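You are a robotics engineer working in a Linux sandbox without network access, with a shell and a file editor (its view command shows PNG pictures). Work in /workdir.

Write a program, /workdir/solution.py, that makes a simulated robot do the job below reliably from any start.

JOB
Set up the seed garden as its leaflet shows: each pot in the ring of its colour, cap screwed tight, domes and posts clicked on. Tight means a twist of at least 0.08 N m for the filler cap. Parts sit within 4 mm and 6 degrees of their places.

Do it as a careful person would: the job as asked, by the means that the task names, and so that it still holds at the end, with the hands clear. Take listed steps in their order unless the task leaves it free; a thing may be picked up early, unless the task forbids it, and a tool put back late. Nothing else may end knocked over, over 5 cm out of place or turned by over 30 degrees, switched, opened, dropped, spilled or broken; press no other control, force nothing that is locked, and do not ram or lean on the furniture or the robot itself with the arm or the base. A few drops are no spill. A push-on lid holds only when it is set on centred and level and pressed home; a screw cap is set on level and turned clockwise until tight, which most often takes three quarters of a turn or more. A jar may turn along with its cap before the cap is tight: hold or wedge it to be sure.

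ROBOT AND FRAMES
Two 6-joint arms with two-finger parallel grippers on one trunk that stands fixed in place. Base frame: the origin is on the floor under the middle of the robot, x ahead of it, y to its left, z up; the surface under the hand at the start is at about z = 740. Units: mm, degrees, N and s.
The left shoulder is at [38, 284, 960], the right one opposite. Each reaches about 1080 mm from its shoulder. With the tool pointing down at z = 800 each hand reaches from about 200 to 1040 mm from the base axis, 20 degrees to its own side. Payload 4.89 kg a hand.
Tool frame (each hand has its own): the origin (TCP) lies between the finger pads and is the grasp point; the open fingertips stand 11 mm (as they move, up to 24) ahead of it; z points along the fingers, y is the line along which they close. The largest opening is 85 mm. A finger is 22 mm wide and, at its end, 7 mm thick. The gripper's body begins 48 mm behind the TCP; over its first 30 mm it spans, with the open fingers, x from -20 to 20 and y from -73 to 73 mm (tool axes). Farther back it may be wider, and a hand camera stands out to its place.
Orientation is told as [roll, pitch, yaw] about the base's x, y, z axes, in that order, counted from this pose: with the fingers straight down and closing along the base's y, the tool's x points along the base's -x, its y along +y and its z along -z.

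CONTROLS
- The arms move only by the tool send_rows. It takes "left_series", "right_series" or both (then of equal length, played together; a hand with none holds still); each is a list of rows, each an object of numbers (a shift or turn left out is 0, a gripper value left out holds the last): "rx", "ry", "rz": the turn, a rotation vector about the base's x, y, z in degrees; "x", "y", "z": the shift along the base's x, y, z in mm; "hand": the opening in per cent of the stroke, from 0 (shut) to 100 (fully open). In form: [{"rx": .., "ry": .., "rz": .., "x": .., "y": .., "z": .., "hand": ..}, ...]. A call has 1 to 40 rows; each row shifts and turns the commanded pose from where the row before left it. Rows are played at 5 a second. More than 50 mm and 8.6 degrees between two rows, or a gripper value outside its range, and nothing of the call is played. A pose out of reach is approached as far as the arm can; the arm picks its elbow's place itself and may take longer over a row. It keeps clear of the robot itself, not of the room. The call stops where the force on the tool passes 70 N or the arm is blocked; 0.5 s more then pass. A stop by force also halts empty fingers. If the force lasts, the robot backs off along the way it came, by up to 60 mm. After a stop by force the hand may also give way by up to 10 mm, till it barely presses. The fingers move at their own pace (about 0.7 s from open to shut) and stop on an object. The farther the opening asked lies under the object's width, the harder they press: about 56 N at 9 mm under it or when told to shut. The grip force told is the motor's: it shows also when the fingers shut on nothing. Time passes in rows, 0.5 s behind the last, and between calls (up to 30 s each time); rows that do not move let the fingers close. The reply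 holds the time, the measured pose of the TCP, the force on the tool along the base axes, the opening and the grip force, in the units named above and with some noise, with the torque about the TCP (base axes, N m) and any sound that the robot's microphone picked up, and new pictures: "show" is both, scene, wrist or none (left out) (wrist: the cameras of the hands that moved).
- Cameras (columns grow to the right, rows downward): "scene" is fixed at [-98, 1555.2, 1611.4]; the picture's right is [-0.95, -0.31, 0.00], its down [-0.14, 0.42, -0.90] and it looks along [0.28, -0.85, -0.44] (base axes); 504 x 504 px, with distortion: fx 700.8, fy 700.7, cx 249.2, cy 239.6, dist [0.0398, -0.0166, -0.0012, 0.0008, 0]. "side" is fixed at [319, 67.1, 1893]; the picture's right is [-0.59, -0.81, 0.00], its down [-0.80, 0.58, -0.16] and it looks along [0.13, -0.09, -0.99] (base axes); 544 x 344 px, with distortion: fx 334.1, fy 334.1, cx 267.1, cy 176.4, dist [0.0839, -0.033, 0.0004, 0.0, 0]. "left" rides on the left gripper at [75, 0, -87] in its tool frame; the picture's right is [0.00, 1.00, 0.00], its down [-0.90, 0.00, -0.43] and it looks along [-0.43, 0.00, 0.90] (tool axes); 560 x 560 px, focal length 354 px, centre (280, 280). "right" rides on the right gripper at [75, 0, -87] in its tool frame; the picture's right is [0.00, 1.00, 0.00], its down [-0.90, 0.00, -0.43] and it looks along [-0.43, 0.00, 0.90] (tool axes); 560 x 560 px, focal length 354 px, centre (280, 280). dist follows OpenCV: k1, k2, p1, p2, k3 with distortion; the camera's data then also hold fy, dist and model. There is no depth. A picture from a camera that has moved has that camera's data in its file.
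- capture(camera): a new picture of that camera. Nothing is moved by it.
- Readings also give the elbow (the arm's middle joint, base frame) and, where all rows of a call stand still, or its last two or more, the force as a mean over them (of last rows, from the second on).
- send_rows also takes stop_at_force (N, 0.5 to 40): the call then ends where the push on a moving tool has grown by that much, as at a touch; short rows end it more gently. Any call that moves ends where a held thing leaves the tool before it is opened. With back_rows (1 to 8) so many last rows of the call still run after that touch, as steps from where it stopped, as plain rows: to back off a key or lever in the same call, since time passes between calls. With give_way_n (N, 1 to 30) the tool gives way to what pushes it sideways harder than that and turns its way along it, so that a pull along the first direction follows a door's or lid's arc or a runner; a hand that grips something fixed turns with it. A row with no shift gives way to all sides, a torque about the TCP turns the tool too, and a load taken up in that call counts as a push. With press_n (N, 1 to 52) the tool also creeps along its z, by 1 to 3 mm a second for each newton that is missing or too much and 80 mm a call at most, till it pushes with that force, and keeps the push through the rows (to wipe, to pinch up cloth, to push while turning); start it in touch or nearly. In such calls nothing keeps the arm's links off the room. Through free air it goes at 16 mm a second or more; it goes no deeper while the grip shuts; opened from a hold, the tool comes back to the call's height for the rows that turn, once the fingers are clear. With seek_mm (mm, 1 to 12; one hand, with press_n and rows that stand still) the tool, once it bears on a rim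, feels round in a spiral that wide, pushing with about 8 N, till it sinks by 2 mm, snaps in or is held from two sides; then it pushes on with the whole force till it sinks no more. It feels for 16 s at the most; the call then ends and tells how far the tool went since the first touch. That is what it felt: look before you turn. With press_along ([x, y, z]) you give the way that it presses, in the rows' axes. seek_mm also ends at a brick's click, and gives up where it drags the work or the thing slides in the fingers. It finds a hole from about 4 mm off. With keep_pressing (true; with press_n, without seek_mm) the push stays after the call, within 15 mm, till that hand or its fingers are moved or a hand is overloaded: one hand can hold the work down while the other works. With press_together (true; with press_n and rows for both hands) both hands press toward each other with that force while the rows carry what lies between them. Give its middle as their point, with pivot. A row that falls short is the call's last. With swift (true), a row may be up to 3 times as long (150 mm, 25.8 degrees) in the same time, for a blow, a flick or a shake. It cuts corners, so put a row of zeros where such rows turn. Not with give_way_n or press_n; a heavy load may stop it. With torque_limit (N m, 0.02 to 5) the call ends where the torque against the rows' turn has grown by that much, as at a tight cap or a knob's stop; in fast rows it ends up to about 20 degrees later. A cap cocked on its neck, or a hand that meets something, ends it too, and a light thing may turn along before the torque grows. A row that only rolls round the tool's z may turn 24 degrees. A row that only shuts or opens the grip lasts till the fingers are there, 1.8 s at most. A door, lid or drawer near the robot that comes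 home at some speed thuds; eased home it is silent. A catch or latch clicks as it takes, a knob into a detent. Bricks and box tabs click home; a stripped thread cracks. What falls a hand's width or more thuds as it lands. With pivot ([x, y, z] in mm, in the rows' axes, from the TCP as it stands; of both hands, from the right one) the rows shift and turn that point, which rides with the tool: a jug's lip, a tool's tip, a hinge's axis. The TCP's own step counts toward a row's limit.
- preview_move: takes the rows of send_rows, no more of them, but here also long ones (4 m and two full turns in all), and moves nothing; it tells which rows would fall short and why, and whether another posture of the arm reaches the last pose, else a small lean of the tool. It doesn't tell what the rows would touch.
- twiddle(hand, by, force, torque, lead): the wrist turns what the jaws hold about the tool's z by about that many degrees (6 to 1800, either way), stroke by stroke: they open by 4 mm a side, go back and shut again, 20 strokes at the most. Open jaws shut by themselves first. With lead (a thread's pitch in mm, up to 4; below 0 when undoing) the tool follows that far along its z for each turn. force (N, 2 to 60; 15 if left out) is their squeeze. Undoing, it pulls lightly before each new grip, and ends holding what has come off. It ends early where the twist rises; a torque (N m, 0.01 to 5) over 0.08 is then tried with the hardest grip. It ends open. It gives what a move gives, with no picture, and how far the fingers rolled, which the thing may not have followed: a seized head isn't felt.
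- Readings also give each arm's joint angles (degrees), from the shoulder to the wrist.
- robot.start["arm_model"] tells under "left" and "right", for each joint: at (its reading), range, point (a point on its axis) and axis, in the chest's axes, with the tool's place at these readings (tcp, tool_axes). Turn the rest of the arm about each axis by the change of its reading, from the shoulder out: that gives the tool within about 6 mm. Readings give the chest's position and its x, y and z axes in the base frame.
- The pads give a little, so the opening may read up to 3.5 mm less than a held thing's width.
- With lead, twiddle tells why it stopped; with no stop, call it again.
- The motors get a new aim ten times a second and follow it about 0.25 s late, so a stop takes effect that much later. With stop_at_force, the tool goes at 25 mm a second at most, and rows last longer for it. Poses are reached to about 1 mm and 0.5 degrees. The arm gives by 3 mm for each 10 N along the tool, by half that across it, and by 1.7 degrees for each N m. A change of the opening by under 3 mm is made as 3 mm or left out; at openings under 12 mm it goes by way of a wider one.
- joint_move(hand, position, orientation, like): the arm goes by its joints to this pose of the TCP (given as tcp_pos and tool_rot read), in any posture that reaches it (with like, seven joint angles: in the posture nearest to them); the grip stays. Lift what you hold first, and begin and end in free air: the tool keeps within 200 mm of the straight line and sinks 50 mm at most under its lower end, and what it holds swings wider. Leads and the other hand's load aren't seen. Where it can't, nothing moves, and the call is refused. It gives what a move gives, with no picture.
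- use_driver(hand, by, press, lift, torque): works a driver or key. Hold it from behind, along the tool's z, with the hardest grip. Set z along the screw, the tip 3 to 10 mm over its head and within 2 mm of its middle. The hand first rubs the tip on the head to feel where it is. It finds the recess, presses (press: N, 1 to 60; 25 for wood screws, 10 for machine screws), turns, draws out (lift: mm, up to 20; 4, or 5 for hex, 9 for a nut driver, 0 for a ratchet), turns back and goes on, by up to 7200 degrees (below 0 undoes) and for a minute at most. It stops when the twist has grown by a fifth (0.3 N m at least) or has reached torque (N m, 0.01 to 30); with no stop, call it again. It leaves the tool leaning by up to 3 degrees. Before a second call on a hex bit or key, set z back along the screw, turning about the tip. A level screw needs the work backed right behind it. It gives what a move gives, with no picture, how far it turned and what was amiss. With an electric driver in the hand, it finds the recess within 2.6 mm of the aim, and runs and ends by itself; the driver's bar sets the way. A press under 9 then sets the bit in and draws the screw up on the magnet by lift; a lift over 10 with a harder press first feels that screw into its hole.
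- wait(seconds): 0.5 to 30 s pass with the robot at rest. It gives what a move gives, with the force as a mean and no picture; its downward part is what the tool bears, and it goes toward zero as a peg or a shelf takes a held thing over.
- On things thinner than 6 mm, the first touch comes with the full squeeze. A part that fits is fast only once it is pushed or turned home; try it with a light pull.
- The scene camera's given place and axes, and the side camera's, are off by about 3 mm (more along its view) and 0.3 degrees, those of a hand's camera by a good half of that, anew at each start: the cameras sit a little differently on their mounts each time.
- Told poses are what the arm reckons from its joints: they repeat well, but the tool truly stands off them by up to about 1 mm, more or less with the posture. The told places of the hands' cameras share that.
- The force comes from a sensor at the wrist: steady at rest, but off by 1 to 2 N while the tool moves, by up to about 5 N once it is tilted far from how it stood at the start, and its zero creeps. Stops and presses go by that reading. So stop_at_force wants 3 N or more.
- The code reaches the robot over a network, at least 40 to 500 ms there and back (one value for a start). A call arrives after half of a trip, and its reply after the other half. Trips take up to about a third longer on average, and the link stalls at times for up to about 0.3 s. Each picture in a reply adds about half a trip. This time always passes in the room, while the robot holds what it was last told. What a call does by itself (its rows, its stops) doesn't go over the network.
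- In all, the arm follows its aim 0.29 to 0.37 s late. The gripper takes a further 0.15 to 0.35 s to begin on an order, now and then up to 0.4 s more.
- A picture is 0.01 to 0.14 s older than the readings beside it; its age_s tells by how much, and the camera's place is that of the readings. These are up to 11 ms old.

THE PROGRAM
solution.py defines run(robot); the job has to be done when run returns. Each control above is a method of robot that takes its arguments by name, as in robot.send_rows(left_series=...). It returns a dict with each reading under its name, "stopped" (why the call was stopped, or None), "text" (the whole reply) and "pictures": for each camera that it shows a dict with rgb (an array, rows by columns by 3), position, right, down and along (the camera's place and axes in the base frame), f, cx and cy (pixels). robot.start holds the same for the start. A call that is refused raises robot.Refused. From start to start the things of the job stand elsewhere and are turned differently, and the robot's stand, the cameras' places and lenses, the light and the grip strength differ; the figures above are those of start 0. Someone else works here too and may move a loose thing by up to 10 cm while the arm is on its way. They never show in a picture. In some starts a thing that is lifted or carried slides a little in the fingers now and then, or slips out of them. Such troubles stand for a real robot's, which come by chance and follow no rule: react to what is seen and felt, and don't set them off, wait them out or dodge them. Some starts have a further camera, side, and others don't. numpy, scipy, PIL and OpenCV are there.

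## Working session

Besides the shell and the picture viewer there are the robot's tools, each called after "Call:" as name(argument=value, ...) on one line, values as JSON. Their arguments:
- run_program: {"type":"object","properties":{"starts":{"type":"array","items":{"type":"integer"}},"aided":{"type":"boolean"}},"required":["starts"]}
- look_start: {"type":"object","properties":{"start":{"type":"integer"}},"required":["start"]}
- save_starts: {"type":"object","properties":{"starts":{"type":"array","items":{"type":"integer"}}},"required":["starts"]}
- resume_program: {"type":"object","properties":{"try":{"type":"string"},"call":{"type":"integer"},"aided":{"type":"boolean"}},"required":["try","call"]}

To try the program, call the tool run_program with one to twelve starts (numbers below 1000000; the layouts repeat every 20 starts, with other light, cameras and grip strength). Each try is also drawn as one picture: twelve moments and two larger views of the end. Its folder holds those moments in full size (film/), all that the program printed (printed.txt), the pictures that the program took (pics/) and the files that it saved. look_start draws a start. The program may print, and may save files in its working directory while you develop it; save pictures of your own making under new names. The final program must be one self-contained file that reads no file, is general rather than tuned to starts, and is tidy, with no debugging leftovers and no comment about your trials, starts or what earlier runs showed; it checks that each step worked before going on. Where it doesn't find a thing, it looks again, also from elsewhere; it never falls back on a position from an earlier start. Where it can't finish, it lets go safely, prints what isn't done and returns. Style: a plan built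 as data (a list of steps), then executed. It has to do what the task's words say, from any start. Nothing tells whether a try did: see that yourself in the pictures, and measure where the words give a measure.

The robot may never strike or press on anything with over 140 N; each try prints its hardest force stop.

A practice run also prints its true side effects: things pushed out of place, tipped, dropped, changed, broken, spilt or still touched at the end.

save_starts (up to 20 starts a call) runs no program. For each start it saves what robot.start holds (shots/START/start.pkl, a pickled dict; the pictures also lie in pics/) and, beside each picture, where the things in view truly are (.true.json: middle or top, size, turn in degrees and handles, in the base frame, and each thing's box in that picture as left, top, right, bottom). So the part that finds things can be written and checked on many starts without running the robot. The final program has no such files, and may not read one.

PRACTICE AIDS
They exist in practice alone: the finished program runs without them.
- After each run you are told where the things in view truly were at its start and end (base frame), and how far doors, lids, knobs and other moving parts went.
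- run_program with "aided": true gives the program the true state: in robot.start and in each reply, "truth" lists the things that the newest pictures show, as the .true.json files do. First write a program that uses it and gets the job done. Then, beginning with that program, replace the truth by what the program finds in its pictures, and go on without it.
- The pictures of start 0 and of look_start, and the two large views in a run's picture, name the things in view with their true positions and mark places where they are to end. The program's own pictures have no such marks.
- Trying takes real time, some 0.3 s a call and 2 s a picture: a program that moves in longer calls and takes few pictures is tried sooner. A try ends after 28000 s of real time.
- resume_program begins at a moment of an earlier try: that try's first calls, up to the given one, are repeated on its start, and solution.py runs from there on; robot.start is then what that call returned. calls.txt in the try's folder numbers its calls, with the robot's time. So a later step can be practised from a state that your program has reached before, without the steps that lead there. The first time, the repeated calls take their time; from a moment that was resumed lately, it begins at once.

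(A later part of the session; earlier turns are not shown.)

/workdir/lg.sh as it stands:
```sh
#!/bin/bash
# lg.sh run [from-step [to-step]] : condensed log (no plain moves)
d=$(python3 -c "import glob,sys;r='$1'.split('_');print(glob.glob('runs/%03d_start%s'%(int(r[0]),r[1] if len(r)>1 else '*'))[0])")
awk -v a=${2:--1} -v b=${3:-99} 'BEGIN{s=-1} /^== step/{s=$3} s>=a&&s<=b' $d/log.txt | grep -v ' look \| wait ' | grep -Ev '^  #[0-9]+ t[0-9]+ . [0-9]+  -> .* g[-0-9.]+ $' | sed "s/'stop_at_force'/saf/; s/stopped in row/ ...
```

Call:
run_program(starts=[12,7,8,9], aided=true)

```text
start 12: the program ran to its end; ended at 391 s after 171 calls; force stops 0; side effects: none; picture: runs/023_start12/film.png
truly, at the start (base frame, mm): garden tank middle [726.0, 69.0, 787.0], turned -92.0 degrees; level float middle [788.0, 295.0, 790.0], turned -92.0 degrees; grow deck middle [676.0, 415.0, 765.0], turned -2.0 degrees; green net pot middle [697.0, -165.0, 780.0], turned -92.0 degrees; seed sponge middle [543.0, -231.0, 783.0], turned -92.0 degrees; purple net pot middle [545.0, -161.0, 780.0], turned -92.0 degrees; seed sponge middle [619.0, -233.0, 783.0], turned -92.0 degrees; yellow net pot middle [773.0, -168.0, 780.0], turned -92.0 degrees; seed sponge middle [695.0, -235.0, 783.0], turned -92.0 degrees; orange net pot middle [621.0, -163.0, 780.0], turned -92.0 degrees; seed sponge middle [771.0, -238.0, 783.0], turned -92.0 degrees; lamp bar middle [576.0, 73.0, 757.0], turned -92.0 degrees; filler cap middle [568.0, 302.0, 758.0], turned -92.0 degrees; sprouting dome middle [541.0, -301.0, 765.0], turned -92.0 degrees; sprouting dome middle [617.0, -303.0, 765.0], turned -92.0 degrees; sprouting dome middle [693.0, -305.0, 765.0], turned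 -92.0 degrees
truly, at the end (base frame, mm): garden tank middle [726.0, 69.0, 787.0], turned -92.0 degrees; level float middle [763.0, 134.0, 812.0], turned -48.0 degrees; grow deck middle [726.0, 69.0, 833.0], turned -92.0 degrees; green net pot middle [697.0, -165.0, 780.0], turned -92.0 degrees; seed sponge middle [543.0, -231.0, 783.0], turned -92.0 degrees; purple net pot middle [545.0, -161.0, 780.0], turned -92.0 degrees; seed sponge middle [619.0, -233.0, 783.0], turned -92.0 degrees; yellow net pot middle [773.0, -168.0, 780.0], turned -92.0 degrees; seed sponge middle [695.0, -235.0, 783.0], turned -92.0 degrees; orange net pot middle [621.0, -163.0, 780.0], turned -92.0 degrees; seed sponge middle [771.0, -238.0, 783.0], turned -92.0 degrees; lamp bar middle [576.0, 73.0, 757.0], turned -92.0 degrees; filler cap middle [757.0, 1.0, 837.0], turned 130.0 degrees; sprouting dome middle [541.0, -301.0, 765.0], turned -92.0 degrees; sprouting dome middle [617.0, -303.0, 765.0], turned -92.0 degrees; sprouting dome middle [693.0, -305.0, 765.0], turned -92.0 degrees
Taking it up again: the right arm fell short of its goal
Taking it up again: the right arm fell short of its goal
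Taking it up again: the right arm fell short of its goal
Taking it up again: the right arm fell short of its goal
Not done: orange pot, yellow pot, purple pot, green pot, sponge 1, sponge 2, sponge 3, sponge 4, dome 1, dome 2, dome 3, dome 4, post 1, post 2, lamp bar

start 7: the program ran to its end; ended at 1007 s after 483 calls; force stops 0; side effects: none; picture: runs/023_start7/film.png
truly, at the start (base frame, mm): garden tank middle [507.0, 47.0, 787.0], turned -90.0 degrees; level float middle [562.0, 275.0, 790.0], turned -90.0 degrees; grow deck middle [447.0, 392.0, 765.0], turned 0.0 degrees; green net pot middle [486.0, -188.0, 780.0], turned -90.0 degrees; seed sponge middle [334.0, -258.0, 783.0], turned -90.0 degrees; purple net pot middle [334.0, -188.0, 780.0], turned -90.0 degrees; seed sponge middle [410.0, -258.0, 783.0], turned -90.0 degrees; yellow net pot middle [562.0, -188.0, 780.0], turned -90.0 degrees; seed sponge middle [486.0, -258.0, 783.0], turned -90.0 degrees; orange net pot middle [410.0, -188.0, 780.0], turned -90.0 degrees; seed sponge middle [562.0, -258.0, 783.0], turned -90.0 degrees; lamp bar middle [357.0, 47.0, 757.0], turned -90.0 degrees; filler cap middle [342.0, 275.0, 758.0], turned -90.0 degrees; sprouting dome middle [334.0, -328.0, 765.0], turned -90.0 degrees; sprouting dome middle [410.0, -328.0, 765.0], turned -90.0 degrees; sprouting dome middle [486.0, -328.0, 765.0], turned -90.0 degrees
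truly, at the end (base frame, mm): garden tank middle [507.0, 47.0, 787.0], turned -89.0 degrees; level float middle [540.0, 113.0, 812.0], turned -137.0 degrees; grow deck middle [507.0, 48.0, 833.0], turned -90.0 degrees; green net pot middle [488.0, 147.0, 817.0], turned -45.0 degrees; seed sponge middle [488.0, 148.0, 823.0], turned -89.0 degrees; purple net pot middle [488.0, 82.0, 817.0], turned -136.0 degrees; seed sponge middle [486.0, -50.0, 823.0], turned -90.0 degrees; yellow net pot middle [487.0, 16.0, 817.0], turned 44.0 degrees; seed sponge middle [487.0, 16.0, 823.0], turned -90.0 degrees; orange net pot middle [487.0, -51.0, 817.0], turned -90.0 degrees; seed sponge middle [488.0, 81.0, 823.0], turned -92.0 degrees; lamp bar middle [488.0, 47.0, 927.0], turned -90.0 degrees; filler cap middle [541.0, -19.0, 837.0], turned 57.0 degrees; sprouting dome middle [487.0, -51.0, 857.0], turned -105.0 degrees; sprouting dome middle [488.0, 147.0, 857.0], turned -120.0 degrees; sprouting dome middle [488.0, 82.0, 857.0], turned -75.0 degrees
The seed garden is set up.

start 8: the program ran to its end; ended at 1120 s after 498 calls; force stops 0; side effects: none; picture: runs/023_start8/film.png
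truly, at the start (base frame, mm): garden tank middle [502.0, 54.0, 787.0], turned -93.0 degrees; level float middle [568.0, 279.0, 790.0], turned -93.0 degrees; grow deck middle [458.0, 401.0, 765.0], turned -3.0 degrees; green net pot middle [469.0, -180.0, 780.0], turned -93.0 degrees; seed sponge middle [314.0, -243.0, 783.0], turned -93.0 degrees; purple net pot middle [318.0, -173.0, 780.0], turned -93.0 degrees; seed sponge middle [390.0, -246.0, 783.0], turned -93.0 degrees; yellow net pot middle [545.0, -183.0, 780.0], turned -93.0 degrees; seed sponge middle [466.0, -250.0, 783.0], turned -93.0 degrees; orange net pot middle [393.0, -176.0, 780.0], turned -93.0 degrees; seed sponge middle [542.0, -253.0, 783.0], turned -93.0 degrees; lamp bar middle [352.0, 61.0, 757.0], turned -93.0 degrees; filler cap middle [348.0, 289.0, 758.0], turned -93.0 degrees; sprouting dome middle [311.0, -313.0, 765.0], turned -93.0 degrees; sprouting dome middle [387.0, -316.0, 765.0], turned -93.0 degrees; sprouting dome middle [463.0, -320.0, 765.0], turned -93.0 degrees
truly, at the end (base frame, mm): garden tank middle [502.0, 54.0, 787.0], turned -93.0 degrees; level float middle [540.0, 119.0, 812.0], turned -140.0 degrees; grow deck middle [504.0, 54.0, 833.0], turned -93.0 degrees; green net pot middle [490.0, 154.0, 817.0], turned -155.0 degrees; seed sponge middle [489.0, 154.0, 823.0], turned -103.0 degrees; purple net pot middle [487.0, 89.0, 817.0], turned -147.0 degrees; seed sponge middle [483.0, 22.0, 823.0], turned -101.0 degrees; yellow net pot middle [483.0, 22.0, 817.0], turned -145.0 degrees; seed sponge middle [480.0, -42.0, 823.0], turned -97.0 degrees; orange net pot middle [480.0, -43.0, 817.0], turned -95.0 degrees; seed sponge middle [487.0, 89.0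, 823.0], turned -96.0 degrees; lamp bar middle [482.0, 55.0, 927.0], turned -93.0 degrees; filler cap middle [535.0, -13.0, 837.0], turned 129.0 degrees; sprouting dome middle [480.0, -43.0, 857.0], turned -110.0 degrees; sprouting dome middle [487.0, 89.0, 857.0], turned -80.0 degrees; sprouting dome middle [490.0, 154.0, 857.0], turned 160.0 degrees
Taking it up again: the fingers did not close on the cap
Taking it up again: the cap has been moved
The seed garden is set up.

start 9: the program ran to its end; ended at 1204 s after 500 calls; force stops 0; side effects: none; picture: runs/023_start9/film.png
truly, at the start (base frame, mm): garden tank middle [534.0, 143.0, 787.0], turned -91.0 degrees; level float middle [592.0, 371.0, 790.0], turned -91.0 degrees; grow deck middle [478.0, 489.0, 765.0], turned -1.0 degrees; green net pot middle [510.0, -92.0, 780.0], turned -91.0 degrees; seed sponge middle [357.0, -160.0, 783.0], turned -91.0 degrees; purple net pot middle [358.0, -90.0, 780.0], turned -91.0 degrees; seed sponge middle [433.0, -161.0, 783.0], turned -91.0 degrees; yellow net pot middle [586.0, -92.0, 780.0], turned -91.0 degrees; seed sponge middle [509.0, -162.0, 783.0], turned -91.0 degrees; orange net pot middle [434.0, -91.0, 780.0], turned -91.0 degrees; seed sponge middle [585.0, -162.0, 783.0], turned -91.0 degrees; lamp bar middle [384.0, 145.0, 757.0], turned -91.0 degrees; filler cap middle [372.0, 373.0, 758.0], turned -91.0 degrees; sprouting dome middle [356.0, -230.0, 765.0], turned -91.0 degrees; sprouting dome middle [432.0, -231.0, 765.0], turned -91.0 degrees; sprouting dome middle [508.0, -232.0, 765.0], turned -91.0 degrees
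truly, at the end (base frame, mm): garden tank middle [535.0, 142.0, 787.0], turned -90.0 degrees; level float middle [569.0, 208.0, 812.0], turned -47.0 degrees; grow deck middle [536.0, 142.0, 833.0], turned -91.0 degrees; green net pot middle [517.0, 242.0, 817.0], turned -53.0 degrees; seed sponge middle [515.0, 109.0, 823.0], turned -91.0 degrees; purple net pot middle [516.0, 175.0, 817.0], turned -166.0 degrees; seed sponge middle [513.0, 43.0, 823.0], turned -91.0 degrees; yellow net pot middle [514.0, 108.0, 817.0], turned 14.0 degrees; seed sponge middle [515.0, 175.0, 823.0], turned -91.0 degrees; orange net pot middle [513.0, 43.0, 817.0], turned -82.0 degrees; seed sponge middle [517.0, 241.0, 823.0], turned -96.0 degrees; lamp bar middle [515.0, 142.0, 927.0], turned -90.0 degrees; filler cap middle [569.0, 75.0, 837.0], turned 140.0 degrees; sprouting dome middle [513.0, 43.0, 857.0], turned -167.0 degrees; sprouting dome middle [517.0, 242.0, 857.0], turned -106.0 degrees; sprouting dome middle [516.0, 175.0, 857.0], turned -91.0 degrees
The seed garden is set up.
```

```bash
cd /workdir; python3 stats.py 23; W=230 ./lg.sh 23_12 3 3 | head -20; grep -B3 -m1 MISHAP runs/023_start12/log.txt | cut -c1-400; W=250 ./lg.sh 23_8 2 2 | head -50
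```

```text
followbar     n  6 min 0.93 023_start9#479     0.95 med 0.97 | xy 1.0 023_start9#479     z 1 023_start7#463
followcap     n 11 min 0.00 023_start8#72      0.82 med 0.87 | xy 1.4 023_start9#77      z 1 023_start7#63
followdeck    n109 min 0.20 023_start9#488     0.26 med 0.93 | xy 1.4 023_start9#488     z 1 023_start8#496
followdome    n 24 min 0.79 023_start9#352     0.81 med 0.93 | xy 1.4 023_start9#378     z 2 023_start7#312
followfloat   n  8 min 0.82 023_start7#24      0.92 med 0.93 | xy 1.4 023_start9#38      z 1 023_start7#24
followlug     n  6 min 0.49 023_start8#439     0.63 med 0.69 | xy 0.0 023_start8#439     z 0 023_start8#439
followpost    n 18 min 0.71 023_start8#485     0.73 med 0.77 | xy 0.0 023_start8#485     z 0 023_start8#485
followpot     n 48 min 0.51 023_start7#398     0.52 med 0.75 | xy 2.2 023_start9#273     z 2 023_start7#398
followsponge  n 24 min 0.76 023_start9#308     0.79 med 0.86 | xy 1.4 023_start9#308     z 1 023_start7#270
followtank    n  8 min 0.75 023_start9#45      0.78 med 0.79 | xy 1.4 023_start9#65      z 2 023_start7#31
load  bar     n  6 min 0.61 023_start8#487     0.65 med 0.68 | xy 1.0 023_start8#487     z 2 023_start9#488
load  cap     n  8 min 0.58 023_start8#81      0.64 med 0.67 | xy 1.4 023_start12#73     z 1 023_start9#87
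load  deck    n  8 min 0.83 023_start7#51      0.87 med 0.94 | xy 1.4 023_start8#51      z 1 023_start7#51
load  dome    n 24 min 0.75 023_start9#385     0.83 med 0.91 | xy 2.0 023_start7#401     z 3 023_start7#321
load  float   n  8 min 0.69 023_start8#31      0.70 med 0.85 | xy 1.4 023_start8#34      z 3 023_start7#34
load  post    n 12 min 0.65 023_start9#464     0.81 med 0.88 | xy 0.0 023_start9#464     z 0 023_start9#464
load  pot     n 24 min 0.46 023_start9#231     0.55 med 0.66 | xy 1.4 023_start9#231     z 2 023_start7#216
load  sponge  n 24 min 0.89 023_start9#276     0.90 med 0.97 | xy 1.0 023_start9#276     z 2 023_start9#298
sits1 bar     n  3 min 0.76 023_start7#481     0.95 med 0.94 | xy 1.0 023_start7#481     z 1 023_start7#481
sits1 cap     n  4 min 0.67 023_start12#139    0.78 med 0.78 | xy 1.0 023_start12#139    z 2 023_start8#140
sits1 deck    n  4 min 0.98 023_start9#74      0.99 med 0.99 | xy 1.4 023_start12#63     z 1 023_start7#60
sits1 dome    n 12 min 0.79 023_start9#375     0.84 med 0.88 | xy 1.4 023_start9#401     z 1 023_start7#414
sits1 float   n  4 min 0.67 023_start7#41      0.72 med 0.72 | xy 1.0 023_start7#41      z 2 023_start7#41
sits1 post    n  6 min 0.71 023_start7#460     0.81 med 0.82 | xy 0.0 023_start7#460     z 0 023_start7#460
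sits1 pot     n 12 min 0.74 023_start9#242     0.79 med 0.89 | xy 1.4 023_start8#173     z 2 023_start7#203
sits1 sponge  n 12 min 0.76 023_start8#273     0.86 med 0.89 | xy 1.0 023_start9#325     z 2 023_start8#273
sits2 bar     n  3 min 0.78 023_start7#481     0.85 med 0.84 | xy 1.4 023_start8#496     z 1 023_start7#481
sits2 cap     n  4 min 0.65 023_start7#131     0.71 med 0.71 | xy 1.0 023_start12#139    z 1 023_start7#131
sits2 deck    n  4 min 0.93 023_start12#63     0.99 med 0.99 | xy 1.4 023_start12#63     z 1 023_start8#61
sits2 dome    n 12 min 0.73 023_start9#401     0.80 med 0.85 | xy 1.4 023_start9#401     z 2 023_start9#349
sits2 float   n  4 min 0.76 023_start7#41      0.77 med 0.77 | xy 1.4 023_start9#55      z 3 023_start7#41
sits2 post    n  6 min 0.68 023_start9#476     0.80 med 0.82 | xy 0.0 023_start9#476     z 0 023_start9#476
sits2 pot     n 12 min 0.65 023_start9#242     0.67 med 0.73 | xy 1.4 023_start9#242     z 3 023_start9#242
sits2 sponge  n 12 min 0.71 023_start9#263     0.75 med 0.82 | xy 1.4 023_start9#284     z 2 023_start7#288
023_start12 orange pot: MISHAP the right arm fell short of its goal
023_start12 orange pot: MISHAP the right arm fell short of its goal
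023_start12 orange pot: MISHAP the right arm fell short of its goal
023_start12 orange pot: MISHAP the right arm fell short of its goal
023_start7 sponge 2: #252 t553 r 3 [20.3] -> [486.1 -257.8 823.2] [-0.1 -0.1 0.2] F[-0.2 0.0 1.8]  w21.6 g4.3 stopped in row 3 (right hand): the held thing left the tool; the commanded pose i
023_start7 sponge 4: #296 t635 r 3 [20.3] -> [334.0 -258.2 822.9] [0.0 0.2 -0.2] F[-0.1 -0.0 1.4]  w21.6 g3.7 stopped in row 3 (right hand): the held thing left the tool; the commanded pose i
023_start7 dome 3 slide [-1.3  0.8  2.8] #370
023_start7 dome 3 slide [ 1.6  0.1 -3.8] #373
023_start7 dome 3: #376 t794 r 7  'give_way_n': 2} -> [488.8 81.1 868.4] [0.1 0.2 -44.8] F[-1.5 -0.4 7.7]  w40.5 g20.0
023_start7 dome 4 slide [-1.5 -0.1  2.9] #398
023_start8 deck slide [-1.1  0.7  4.1] #51
023_start8 cap: MISHAP the fingers did not close on the cap
023_start8 cap: MISHAP the cap has been moved
023_start8 sponge 2: #260 t610 r 3 [20.3] -> [390.2 -246.7 822.3] [-0.1 0.0 0.3] F[-0.3 -0.4 0.5]  w23.9 g0.0 stopped in row 3 (right hand): the held thing left the tool; the commanded pose i
023_start8 sponge 3: #281 t654 r 3 [20.3] -> [542.1 -252.6 822.1] [-0.1 0.1 -0.1] F[-0.4 -0.3 0.3]  w21.2 g4.0 stopped in row 3 (right hand): the held thing left the tool; the commanded pose 
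023_start8 dome 2: #358 t820 r 7  'give_way_n': 2} -> [483.9 21.5 867.4] [0.2 -0.2 42.5] F[-1.7 -0.4 7.5]  w40.3 g21.1
023_start8 dome 3: #388 t882 r 7  'give_way_n': 2} -> [486.9 89.6 868.2] [0.1 0.7 -47.4] F[-1.1 0.1 8.2]  w40.3 g16.4
023_start8 dome 4: #416 t942 r 7  'give_way_n': 2} -> [490.0 154.5 868.2] [0.0 0.5 -47.1] F[-0.2 0.1 8.7]  w40.3 g21.1
023_start9 deck slide [0.1 0.1 4.4] #67
023_start9 sponge 1: #250 t630 r 3 [20.3] -> [432.7 -160.1 822.9] [-0.1 -0.2 -0.1] F[-0.6 0.7 1.1]  w23.6 g0.0 stopped in row 3 (right hand): the held thing left the tool; the commanded pose 
023_start9 sponge 1: #251 t631 r 3 [20.3] -> [432.8 -160.0 823.3] [-0.1 -0.1 -0.1] F[-0.5 0.7 1.2]  w21.3 g3.8 stopped in row 3 (right hand): the held thing left the tool; the commanded pose 
023_start9 sponge 3: #292 t723 r 3 [20.3] -> [507.8 -161.3 822.6] [0.1 0.0 -0.1] F[-0.9 0.2 1.6]  w21.7 g3.7 stopped in row 3 (right hand): the held thing left the tool; the commanded pose is
023_start9 post 2: #467 t1128 l 7  'give_way_n': 2} -> [516.0 298.4 891.5] [-0.1 -0.1 59.3] F[-1.2 1.2 5.9]  w14.8 g52.5
== step 3 orange pot -> deck  (call 140, real 635s)
  #146 t353 r 14  -> [766.6 48.9 1009.7] [6.9 4.9 33.7] F[0.2 -0.6 0.6] T[0.090 0.020 0.000] w85.3 g0.2 right hand out of reach, approached as far as the arm can: row 8 (row 8: joint 3 at its end (1 is at the shoulder); short by 5
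  #147 t354 r 7  -> [766.0 48.9 1009.1] [7.0 5.0 32.7] F[0.0 -0.7 0.8] T[0.090 -0.010 -0.010] w85.3 g0.0 right hand out of reach, approached as far as the arm can: row 1 (row 1: joint 3 at its end (1 is at the shoulder); short by 
  #148 t355 r 7  -> [766.0 48.6 1007.4] [6.8 5.5 32.2] F[0.0 -0.6 0.3] T[0.110 -0.010 -0.010] w85.3 g0.0 right hand out of reach, approached as far as the arm can: row 1 (row 1: joint 3 at its end (1 is at the shoulder); short by 
  MISHAP the right arm fell short of its goal
== step 3 orange pot -> deck  (call 148, real 651s)
  #153 t362 r 14  -> [766.9 49.5 1008.5] [7.2 5.0 33.0] F[0.1 -0.3 0.8] T[0.040 -0.020 -0.020] w85.3 g0.0 right hand out of reach, approached as far as the arm can: row 8 (row 8: joint 3 at its end (1 is at the shoulder); short by
  #154 t364 r 7  -> [766.4 49.3 1008.2] [6.9 5.2 32.3] F[0.2 -0.1 0.7] T[0.000 0.010 0.000] w85.3 g0.0 right hand out of reach, approached as far as the arm can: row 1 (row 1: joint 3 at its end (1 is at the shoulder); short by 8.
  #155 t365 r 7  -> [766.7 48.9 1007.7] [7.0 5.2 31.7] F[0.5 -0.4 0.9] T[0.050 0.030 0.030] w85.3 g0.1 right hand out of reach, approached as far as the arm can: row 1 (row 1: joint 3 at its end (1 is at the shoulder); short by 8.
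  MISHAP the right arm fell short of its goal
== step 3 orange pot -> deck  (call 155, real 660s)
  #160 t372 r 14  -> [765.8 48.9 1009.9] [6.8 5.2 33.4] F[0.0 -0.5 0.7] T[0.070 -0.020 0.000] w85.3 g0.1 right hand out of reach, approached as far as the arm can: row 8 (row 8: joint 3 at its end (1 is at the shoulder); short by 
  #161 t373 r 7  -> [765.6 48.7 1008.4] [6.9 5.3 33.0] F[0.3 -0.2 0.8] T[0.050 -0.010 0.000] w85.3 g0.0 right hand out of reach, approached as far as the arm can: row 1 (row 1: joint 3 at its end (1 is at the shoulder); short by 9
  #162 t374 r 7  -> [765.6 48.8 1007.6] [6.9 5.3 32.0] F[0.1 -0.2 0.8] T[0.040 -0.020 0.000] w85.3 g0.0 right hand out of reach, approached as far as the arm can: row 1 (row 1: joint 3 at its end (1 is at the shoulder); short by 9
  MISHAP the right arm fell short of its goal
== step 3 orange pot -> deck  (call 162, real 669s)
  #167 t382 r 14  -> [766.7 49.3 1010.1] [7.1 5.0 33.2] F[-0.2 -1.1 0.4] T[0.170 -0.040 -0.030] w85.3 g0.1 right hand out of reach, approached as far as the arm can: row 8 (row 8: joint 3 at its end (1 is at the shoulder); short b
  #168 t383 r 7  -> [766.6 49.3 1008.6] [6.7 5.3 32.2] F[0.2 -0.6 0.3] T[0.100 0.020 0.000] w85.3 g0.0 right hand out of reach, approached as far as the arm can: row 1 (row 1: joint 3 at its end (1 is at the shoulder); short by 8.
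  #169 t384 r 7  -> [766.4 49.5 1007.7] [6.7 5.4 31.7] F[0.0 0.3 1.0] T[-0.030 -0.050 0.000] w85.3 g0.0 right hand out of reach, approached as far as the arm can: row 1 (row 1: joint 3 at its end (1 is at the shoulder); short by 8
  MISHAP the right arm fell short of its goal
  #146 t353 r 14  -> [766.6 48.9 1009.7] [6.9 4.9 33.7] F[0.2 -0.6 0.6] T[0.090 0.020 0.000] w85.3 g0.2 right hand out of reach, approached as far as the arm can: row 8 (row 8: joint 3 at its end (1 is at the shoulder); short by 5.0 mm and 4.0 degrees)
  #147 t354 r 7  -> [766.0 48.9 1009.1] [7.0 5.0 32.7] F[0.0 -0.7 0.8] T[0.090 -0.010 -0.010] w85.3 g0.0 right hand out of reach, approached as far as the arm can: row 1 (row 1: joint 3 at its end (1 is at the shoulder); short by 8.0 mm and 6.0 degrees)
  #148 t355 r 7  -> [766.0 48.6 1007.4] [6.8 5.5 32.2] F[0.0 -0.6 0.3] T[0.110 -0.010 -0.010] w85.3 g0.0 right hand out of reach, approached as far as the arm can: row 1 (row 1: joint 3 at its end (1 is at the shoulder); short by 8.0 mm and 6.0 degrees)
  MISHAP the right arm fell short of its goal
== step 2 cap -> deck  (call 62, real 233s)
  #63 t177 l 14 [54.0] -> [349.1 288.3 949.2] [0.1 0.0 0.0] F[-0.2 0.2 0.1] T[0.000 -0.050 0.000] w54.0 g0.0 
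     follow cap [64] 0.89 [347.4 288.9 750.8] h0.0 l0.0 d[-1.7 -0.1 0.0]  TRUE[1 0 -1] tilt0
  #66 t186 l 30 {saf: 6} -> [347.6 288.9 806.9] [0.1 0.0 0.0] F[-0.5 -0.1 0.4] T[0.000 -0.080 0.010] w54.0 g0.0 
     follow cap [64, 67] 0.87 [347.2 288.9 750.8] h0.0 l0.0 d[-0.2 -0.0 0.0]  TRUE[1 0 -1] tilt0
  #68 t189 l 10 {saf: 6} -> [347.2 288.9 775.2] [0.1 0.0 0.0] F[-0.2 -0.1 0.5] T[0.000 -0.040 0.020] w54.0 g0.1 
  #69 t191 l 3 [22.0] -> [347.2 288.9 775.2] [0.1 0.0 0.0] F[-0.2 0.2 0.4] T[-0.070 -0.040 0.020] w22.1 g0.0 
  #70 t193 l 3 [54.0] -> [347.2 288.9 775.2] [0.1 0.0 0.0] F[-0.2 0.2 0.5] T[0.000 -0.050 0.020] w54.0 g0.1 
  MISHAP the fingers did not close on the cap
== step 2 cap -> deck  (call 70, real 251s)
  #71 t196 l 9 [54.0] -> [346.9 288.6 947.5] [0.1 0.0 0.0] F[-0.8 0.0 0.0] T[0.000 -0.090 -0.010] w54.0 g0.0 
     follow cap [72] 0.00 [344.4 288.7 750.8] h0.0 l0.0 d[-2.8 -0.1 0.0]  TRUE[16 74 -1] tilt0
     search cap #72 z751 0.3s 0.95 [360 363 751]; 0.31 [349 158 751]
  MISHAP the cap has been moved
== step 2 cap -> deck  (call 72, real 255s)
  #73 t199 l 7 [54.0] -> [360.4 362.9 948.8] [-0.1 0.0 0.0] F[-0.3 0.5 0.0] T[0.030 -0.070 -0.010] w54.0 g0.0 
     follow cap [74] 0.91 [359.9 362.7 750.8] h-0.0 l0.0 d[-0.5 -0.0 0.0]  TRUE[0 0 -1] tilt0
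  #76 t208 l 30 {saf: 6} -> [360.6 362.8 806.8] [-0.1 0.0 0.0] F[-0.5 0.3 0.7] T[-0.040 -0.070 0.010] w54.0 g0.1 
     follow cap [74, 77] 0.92 [360.0 362.7 750.8] h-0.0 l0.0 d[0.1 -0.0 0.0]  TRUE[0 0 -1] tilt0
  #78 t211 l 10 {saf: 6} -> [360.0 363.1 775.8] [-0.1 0.0 0.0] F[0.0 0.0 0.4] T[0.000 0.010 0.020] w54.0 g0.0 
  #79 t214 l 3 [22.0] -> [360.0 363.1 775.9] [-0.1 0.0 0.0] F[0.0 0.2 0.8] T[-0.020 -0.070 0.010] w33.6 g55.9 
     follow deck [81] 0.99 [501.7 53.8 819.0] h-92.9 l0.0 d[0.3 0.2 0.0]  TRUE[0 0 -1] tilt0
     load cap [81] 0.58 [565.3 15.5 904.2] h42.1 l0.4 d[-0.6 0.2 0.8] in hand [-0.5 -0.2 25.9] [0.0 0.0 0.0] TRUE[-0 0 0] tilt0
  #83 t224 l 3 {saf: 6} -> [531.6 -14.0 888.8] [0.3 -0.1 42.1] F[-0.4 -0.3 0.5] T[0.020 -0.060 0.020] w33.6 g55.7 
     load cap [84] 0.71 [532.0 -13.6 863.0] h42.1 l0.4 d[0.1 0.1 -0.1] in hand [-0.5 -0.1 25.8] [0.0 0.0 0.0] TRUE[0 1 0] tilt0
  #86 t229 l 13 {saf: 5} -> [532.0 -14.3 859.7] [0.0 0.0 42.1] F[0.0 0.0 0.7] T[-0.110 -0.100 0.010] w33.6 g55.4 row 12: TOUCH
  #90 t240 l 31 {'press_n': 8, 'press_along': [0, 0, -1], 'torque_limit': 0.085} -> [532.2 -14.1 858.5] [-0.1 0.1 -81.9] F[0.5 -0.3 8.9] T[0.050 0.110 0.020] w33.6 g55.1 
  #91 t243 l 3 [44.0] -> [532.2 -14.1 858.6] [-0.1 0.1 -81.9] F[0.1 -0.3 0.3] T[0.040 0.000 0.010] w44.3 g0.2 
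  #95 t254 l 6 {saf: 6} -> [531.5 -14.1 858.7] [-0.2 0.4 82.0] F[0.2 -0.3 0.3] T[0.030 0.030 0.010] w44.3 g0.1 
  #96 t256 l 3 [22.0] -> [531.6 -14.1 859.0] [-0.2 0.4 82.0] F[0.4 -0.3 0.6] T[0.040 0.060 0.010] w33.6 g55.9 
  #97 t265 l 40 {'press_n': 8, 'press_along': [0, 0, -1], 'torque_limit': 0.085} -> [532.5 -14.7 857.7] [-0.2 -0.1 -77.8] F[0.3 -0.1 7.7] T[0.030 0.100 0.030] w33.6 g55.7 
  #98 t267 l 3 [44.0] -> [532.6 -14.7 857.7] [-0.2 0.0 -77.8] F[-0.1 -0.2 0.4] T[0.020 -0.050 0.000] w44.3 g0.0 
  #102 t278 l 6 {saf: 6} -> [532.6 -12.7 858.4] [0.0 0.1 82.1] F[0.3 -0.1 0.1] T[0.000 0.040 0.010] w44.3 g0.3 
  #103 t280 l 3 [22.0] -> [532.6 -12.8 858.7] [0.0 0.1 82.1] F[0.1 -0.1 0.4] T[0.000 0.020 0.020] w33.6 g55.6 
  #104 t288 l 40 {'press_n': 8, 'press_along': [0, 0, -1], 'torque_limit': 0.085} -> [532.8 -14.1 857.3] [-0.1 -0.2 -77.7] F[-0.7 -2.5 8.2] T[0.000 0.090 0.030] w33.6 g56.1 
  #105 t291 l 3 [44.0] -> [532.9 -14.1 857.3] [-0.2 -0.1 -77.7] F[0.0 -0.1 0.1] T[0.010 0.000 0.010] w44.1 g0.0 
  #109 t301 l 6 {saf: 6} -> [532.4 -13.8 857.4] [0.1 -0.1 81.7] F[0.0 0.1 0.3] T[-0.040 0.000 0.020] w44.1 g0.1 
  #110 t303 l 3 [22.0] -> [532.4 -13.8 857.5] [0.1 -0.1 81.7] F[-0.3 -0.1 0.4] T[0.000 -0.060 0.010] w34.0 g55.6 
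  #111 t309 l 40 {'press_n': 8, 'press_along': [0, 0, -1], 'torque_limit': 0.085} -> [532.5 -13.2 856.7] [0.0 -0.1 0.1] F[-0.2 -0.1 0.8] T[-0.020 -0.010 -0.090] w34.0 g55.8 row 22: the torque grew by the amount asked; the commanded pose is now the me
  #136 t341 l 3 [44.0] -> [532.8 -13.5 856.7] [0.0 0.0 -8.7] F[-0.4 0.2 -0.2] T[-0.030 -0.040 0.000] w43.7 g0.0 
     follow deck [140] 1.00 [503.3 54.3 819.0] h-92.9 l0.0 d[1.5 0.6 0.0]  TRUE[1 -0 -1] tilt0
     sits cap [140, 138] 0.71 [534.0 -13.7 829.5] h-92.9 l0.0 d[1.6 0.2 -1.3]  TRUE[0 1 -0] tilt0
     sits cap [140] 0.78 [533.8 -13.5 830.8] h-92.9 l0.0 d[1.4 0.4 0.0]  TRUE[0 0 -2] tilt0
```

```bash
cd /workdir && wc -l src/*.py && cat src/p2_arm.py
```

```text
  123 src/hooks.py
  587 src/p1_vision.py
  147 src/p2_arm.py
  350 src/p3_bench.py
  184 src/p4_job.py
 1391 total


# ---------------------------------------------------------------------------- arms

DOWN = turn(y=180)
STILL = [{"x": 0.0}]
STROKE = 85.3
YAW_LIMIT = 136


class Mishap(Exception):
    """Something went otherwise than planned, so that the step has to be taken up afresh."""


def pointing(yaw, pitch=0.0):
    return turn(z=yaw) @ turn(y=pitch) @ DOWN


def yaw_of(tool):
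    """The tool's turn about the vertical, apart from its lean."""
    *_, z, w = Rotation.from_matrix((tool @ DOWN)[:3, :3]).as_quat()
    return float((np.degrees(2 * np.arctan2(z, w)) + 180) % 360 - 180)


def above(pose, height):
    return shift(z=height) @ pose


def at_height(pose, z):
    return above(pose, z - pose[2, 3])


def jaws(opening):
    return {} if opening is None else {"hand": float(np.clip(100 * opening / STROKE, 0, 100))}


class Arm:
    """One arm: its readings, the pose that it was last told, its camera and what it holds."""

    def __init__(self, robot, side):
        self.robot, self.side = robot, side
        self.rig, self.calibrated = Rig(np.eye(4)), False
        self.load, self.in_hand = None, None  # the part in the fingers and its pose in the tool frame
        self.sounds = []
        self.note(robot.start)
        self.aim = self.tool
        picture = robot.start["pictures"][side]
        axes = Rotation.from_matrix(np.array([picture["right"], picture["down"], picture["along"]]).T)
        self.rig.mount = inverse(self.tool) @ shift(*picture["position"]) @ turn(*axes.as_rotvec(degrees=True))

    @property
    def tool(self):
        return self.rig.tool(self.reading)

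    def note(self, reply):
        side = self.side
        attitude = Rotation.from_euler("xyz", reply[f"{side}_tool_rot"], degrees=True).as_rotvec(degrees=True)
        self.reading = shift(*reply[f"{side}_tcp_pos"]) @ turn(*attitude) @ DOWN
        self.opening, self.grip_force = reply[f"{side}_grip_width"], reply[f"{side}_grasp_force"]
        self.sounds += [line for line in reply["text"].splitlines() if line.startswith("heard")]
        if self.load:
            self.load.pose = self.tool @ self.in_hand
        return reply

    def grips(self, part):
        return self.grip_force > 1.2 and abs(self.opening - part.kind.width + 2) < 5

    def play(self, rows, **options):
        """Plays the rows; tells why they were stopped, or None."""
        for first in range(0, len(rows), 40):
            reply = self.note(self.robot.send_rows(**{f"{self.side}_series": rows[first:first + 40]}, **options))
            if reply["stopped"] or "press_n" in options:
                self.aim = self.tool
            if self.load and not self.grips(self.load):
                part, self.load = self.load, None
                part.lost = True
                raise Mishap(f"the {part.name} slipped out of the fingers")
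            if reply["stopped"]:
                return reply["stopped"]
        return None

    def rows_to(self, goal, pace):
        """Rows of pace mm at most that lead straight to the goal, turning the way that the wrist allows."""
        swing = yaw_of(goal) - yaw_of(self.aim)
        if abs(swing) > 150:
            halfway = moved_to(turn(z=swing / 2) @ self.aim, (origin(self.aim) + origin(goal)) / 2)
            return self.rows_to(halfway, pace) + self.rows_to(goal, pace)
        way, spin = origin(goal) - origin(self.aim), turn_between(self.aim, goal)
        count = int(max(length(way) / pace, length(spin) / 8)) + 1
        self.aim = goal
        return count * [dict(zip(("x", "y", "z", "rx", "ry", "rz"), (np.r_[way, spin] / count).tolist()))]

    def move(self, *goals, pace=45, opening=None, within=3.0):
        """Goes through free air by way of the goals; the jaws take the opening after the first of them."""
        for _ in range(3):
            legs = [self.rows_to(goal, min(pace, 30) if self.load else pace) + 2 * STILL for goal in goals]
            legs[0][-1] = STILL[0] | jaws(opening)
            stopped = self.play(sum(legs, []))
            if stopped and "left the tool" not in stopped:
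                raise Mishap(f"the {self.side} arm was {stopped}")
            if stopped:
                continue
            way, spin = origin(self.tool) - origin(self.aim), turn_between(self.aim, self.tool)
            miss = max(length(way), 1.5 * length(spin))
            share = 1 if miss > 1.3 else 0.4   # small misses are mostly the motors' steps
            self.aim = moved_to(turn(*share * spin) @ self.aim, origin(self.aim) + share * way)
            if miss < within:
                return
            goals = goals[-1:]
        if length(origin(self.tool) - origin(goals[-1])) > 3:
            raise Mishap(f"the {self.side} arm fell short of its goal")

    def feel(self, *goals, force=5, pace=2):
        """Goes slowly by way of the goals till it touches something; tells how much of the way is left."""
        self.play([row for goal in goals for row in self.rows_to(goal, pace) + STILL], stop_at_force=force)
        return length(origin(goals[-1]) - origin(self.tool))

    def sink(self, *goals):
        """Goes down among things, ready to stop at a touch."""
        if self.feel(*goals, force=6, pace=5) > 3:
            self.move(above(self.tool, 15), pace=10)
            raise Mishap(f"the {self.side} hand met something on its way down")

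    def press(self, force, *goals, **options):
        """Pushes down with that force, for a moment or on the way through the goals."""
        rows = [row for goal in goals for row in self.rows_to(goal, 4)] or 7 * STILL
        return self.play(rows, press_n=force, press_along=[0, 0, -1], **options)

    def twist(self):
        """The torque about the vertical that the hand bears."""
        return np.mean([self.robot.wait(seconds=0.5)[f"{self.side}_wrist_torque"][2] for _ in range(3)])

    def set_opening(self, opening):
        for _ in range(3):
            if not self.play([jaws(opening)] + 2 * STILL):
                return

    def look(self):
        picture = self.robot.capture(camera=self.side)["pictures"][self.side]
        if self.rig.white is None:
            self.rig.white = white_of(picture["rgb"])
        return View(picture, self.rig, self.reading, self.opening)

    def viewpoint(self, target, distance, yaw=0.0, pitch=0.0, aside=0.0):
        """The pose from which the camera has the target at that distance, in the clear part of its picture."""
        attitude, ahead = pointing(yaw, pitch), [-0.18 * distance, aside, distance]
        return moved_to(attitude, target - carry(attitude, origin(self.rig.mount) + ahead))
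```

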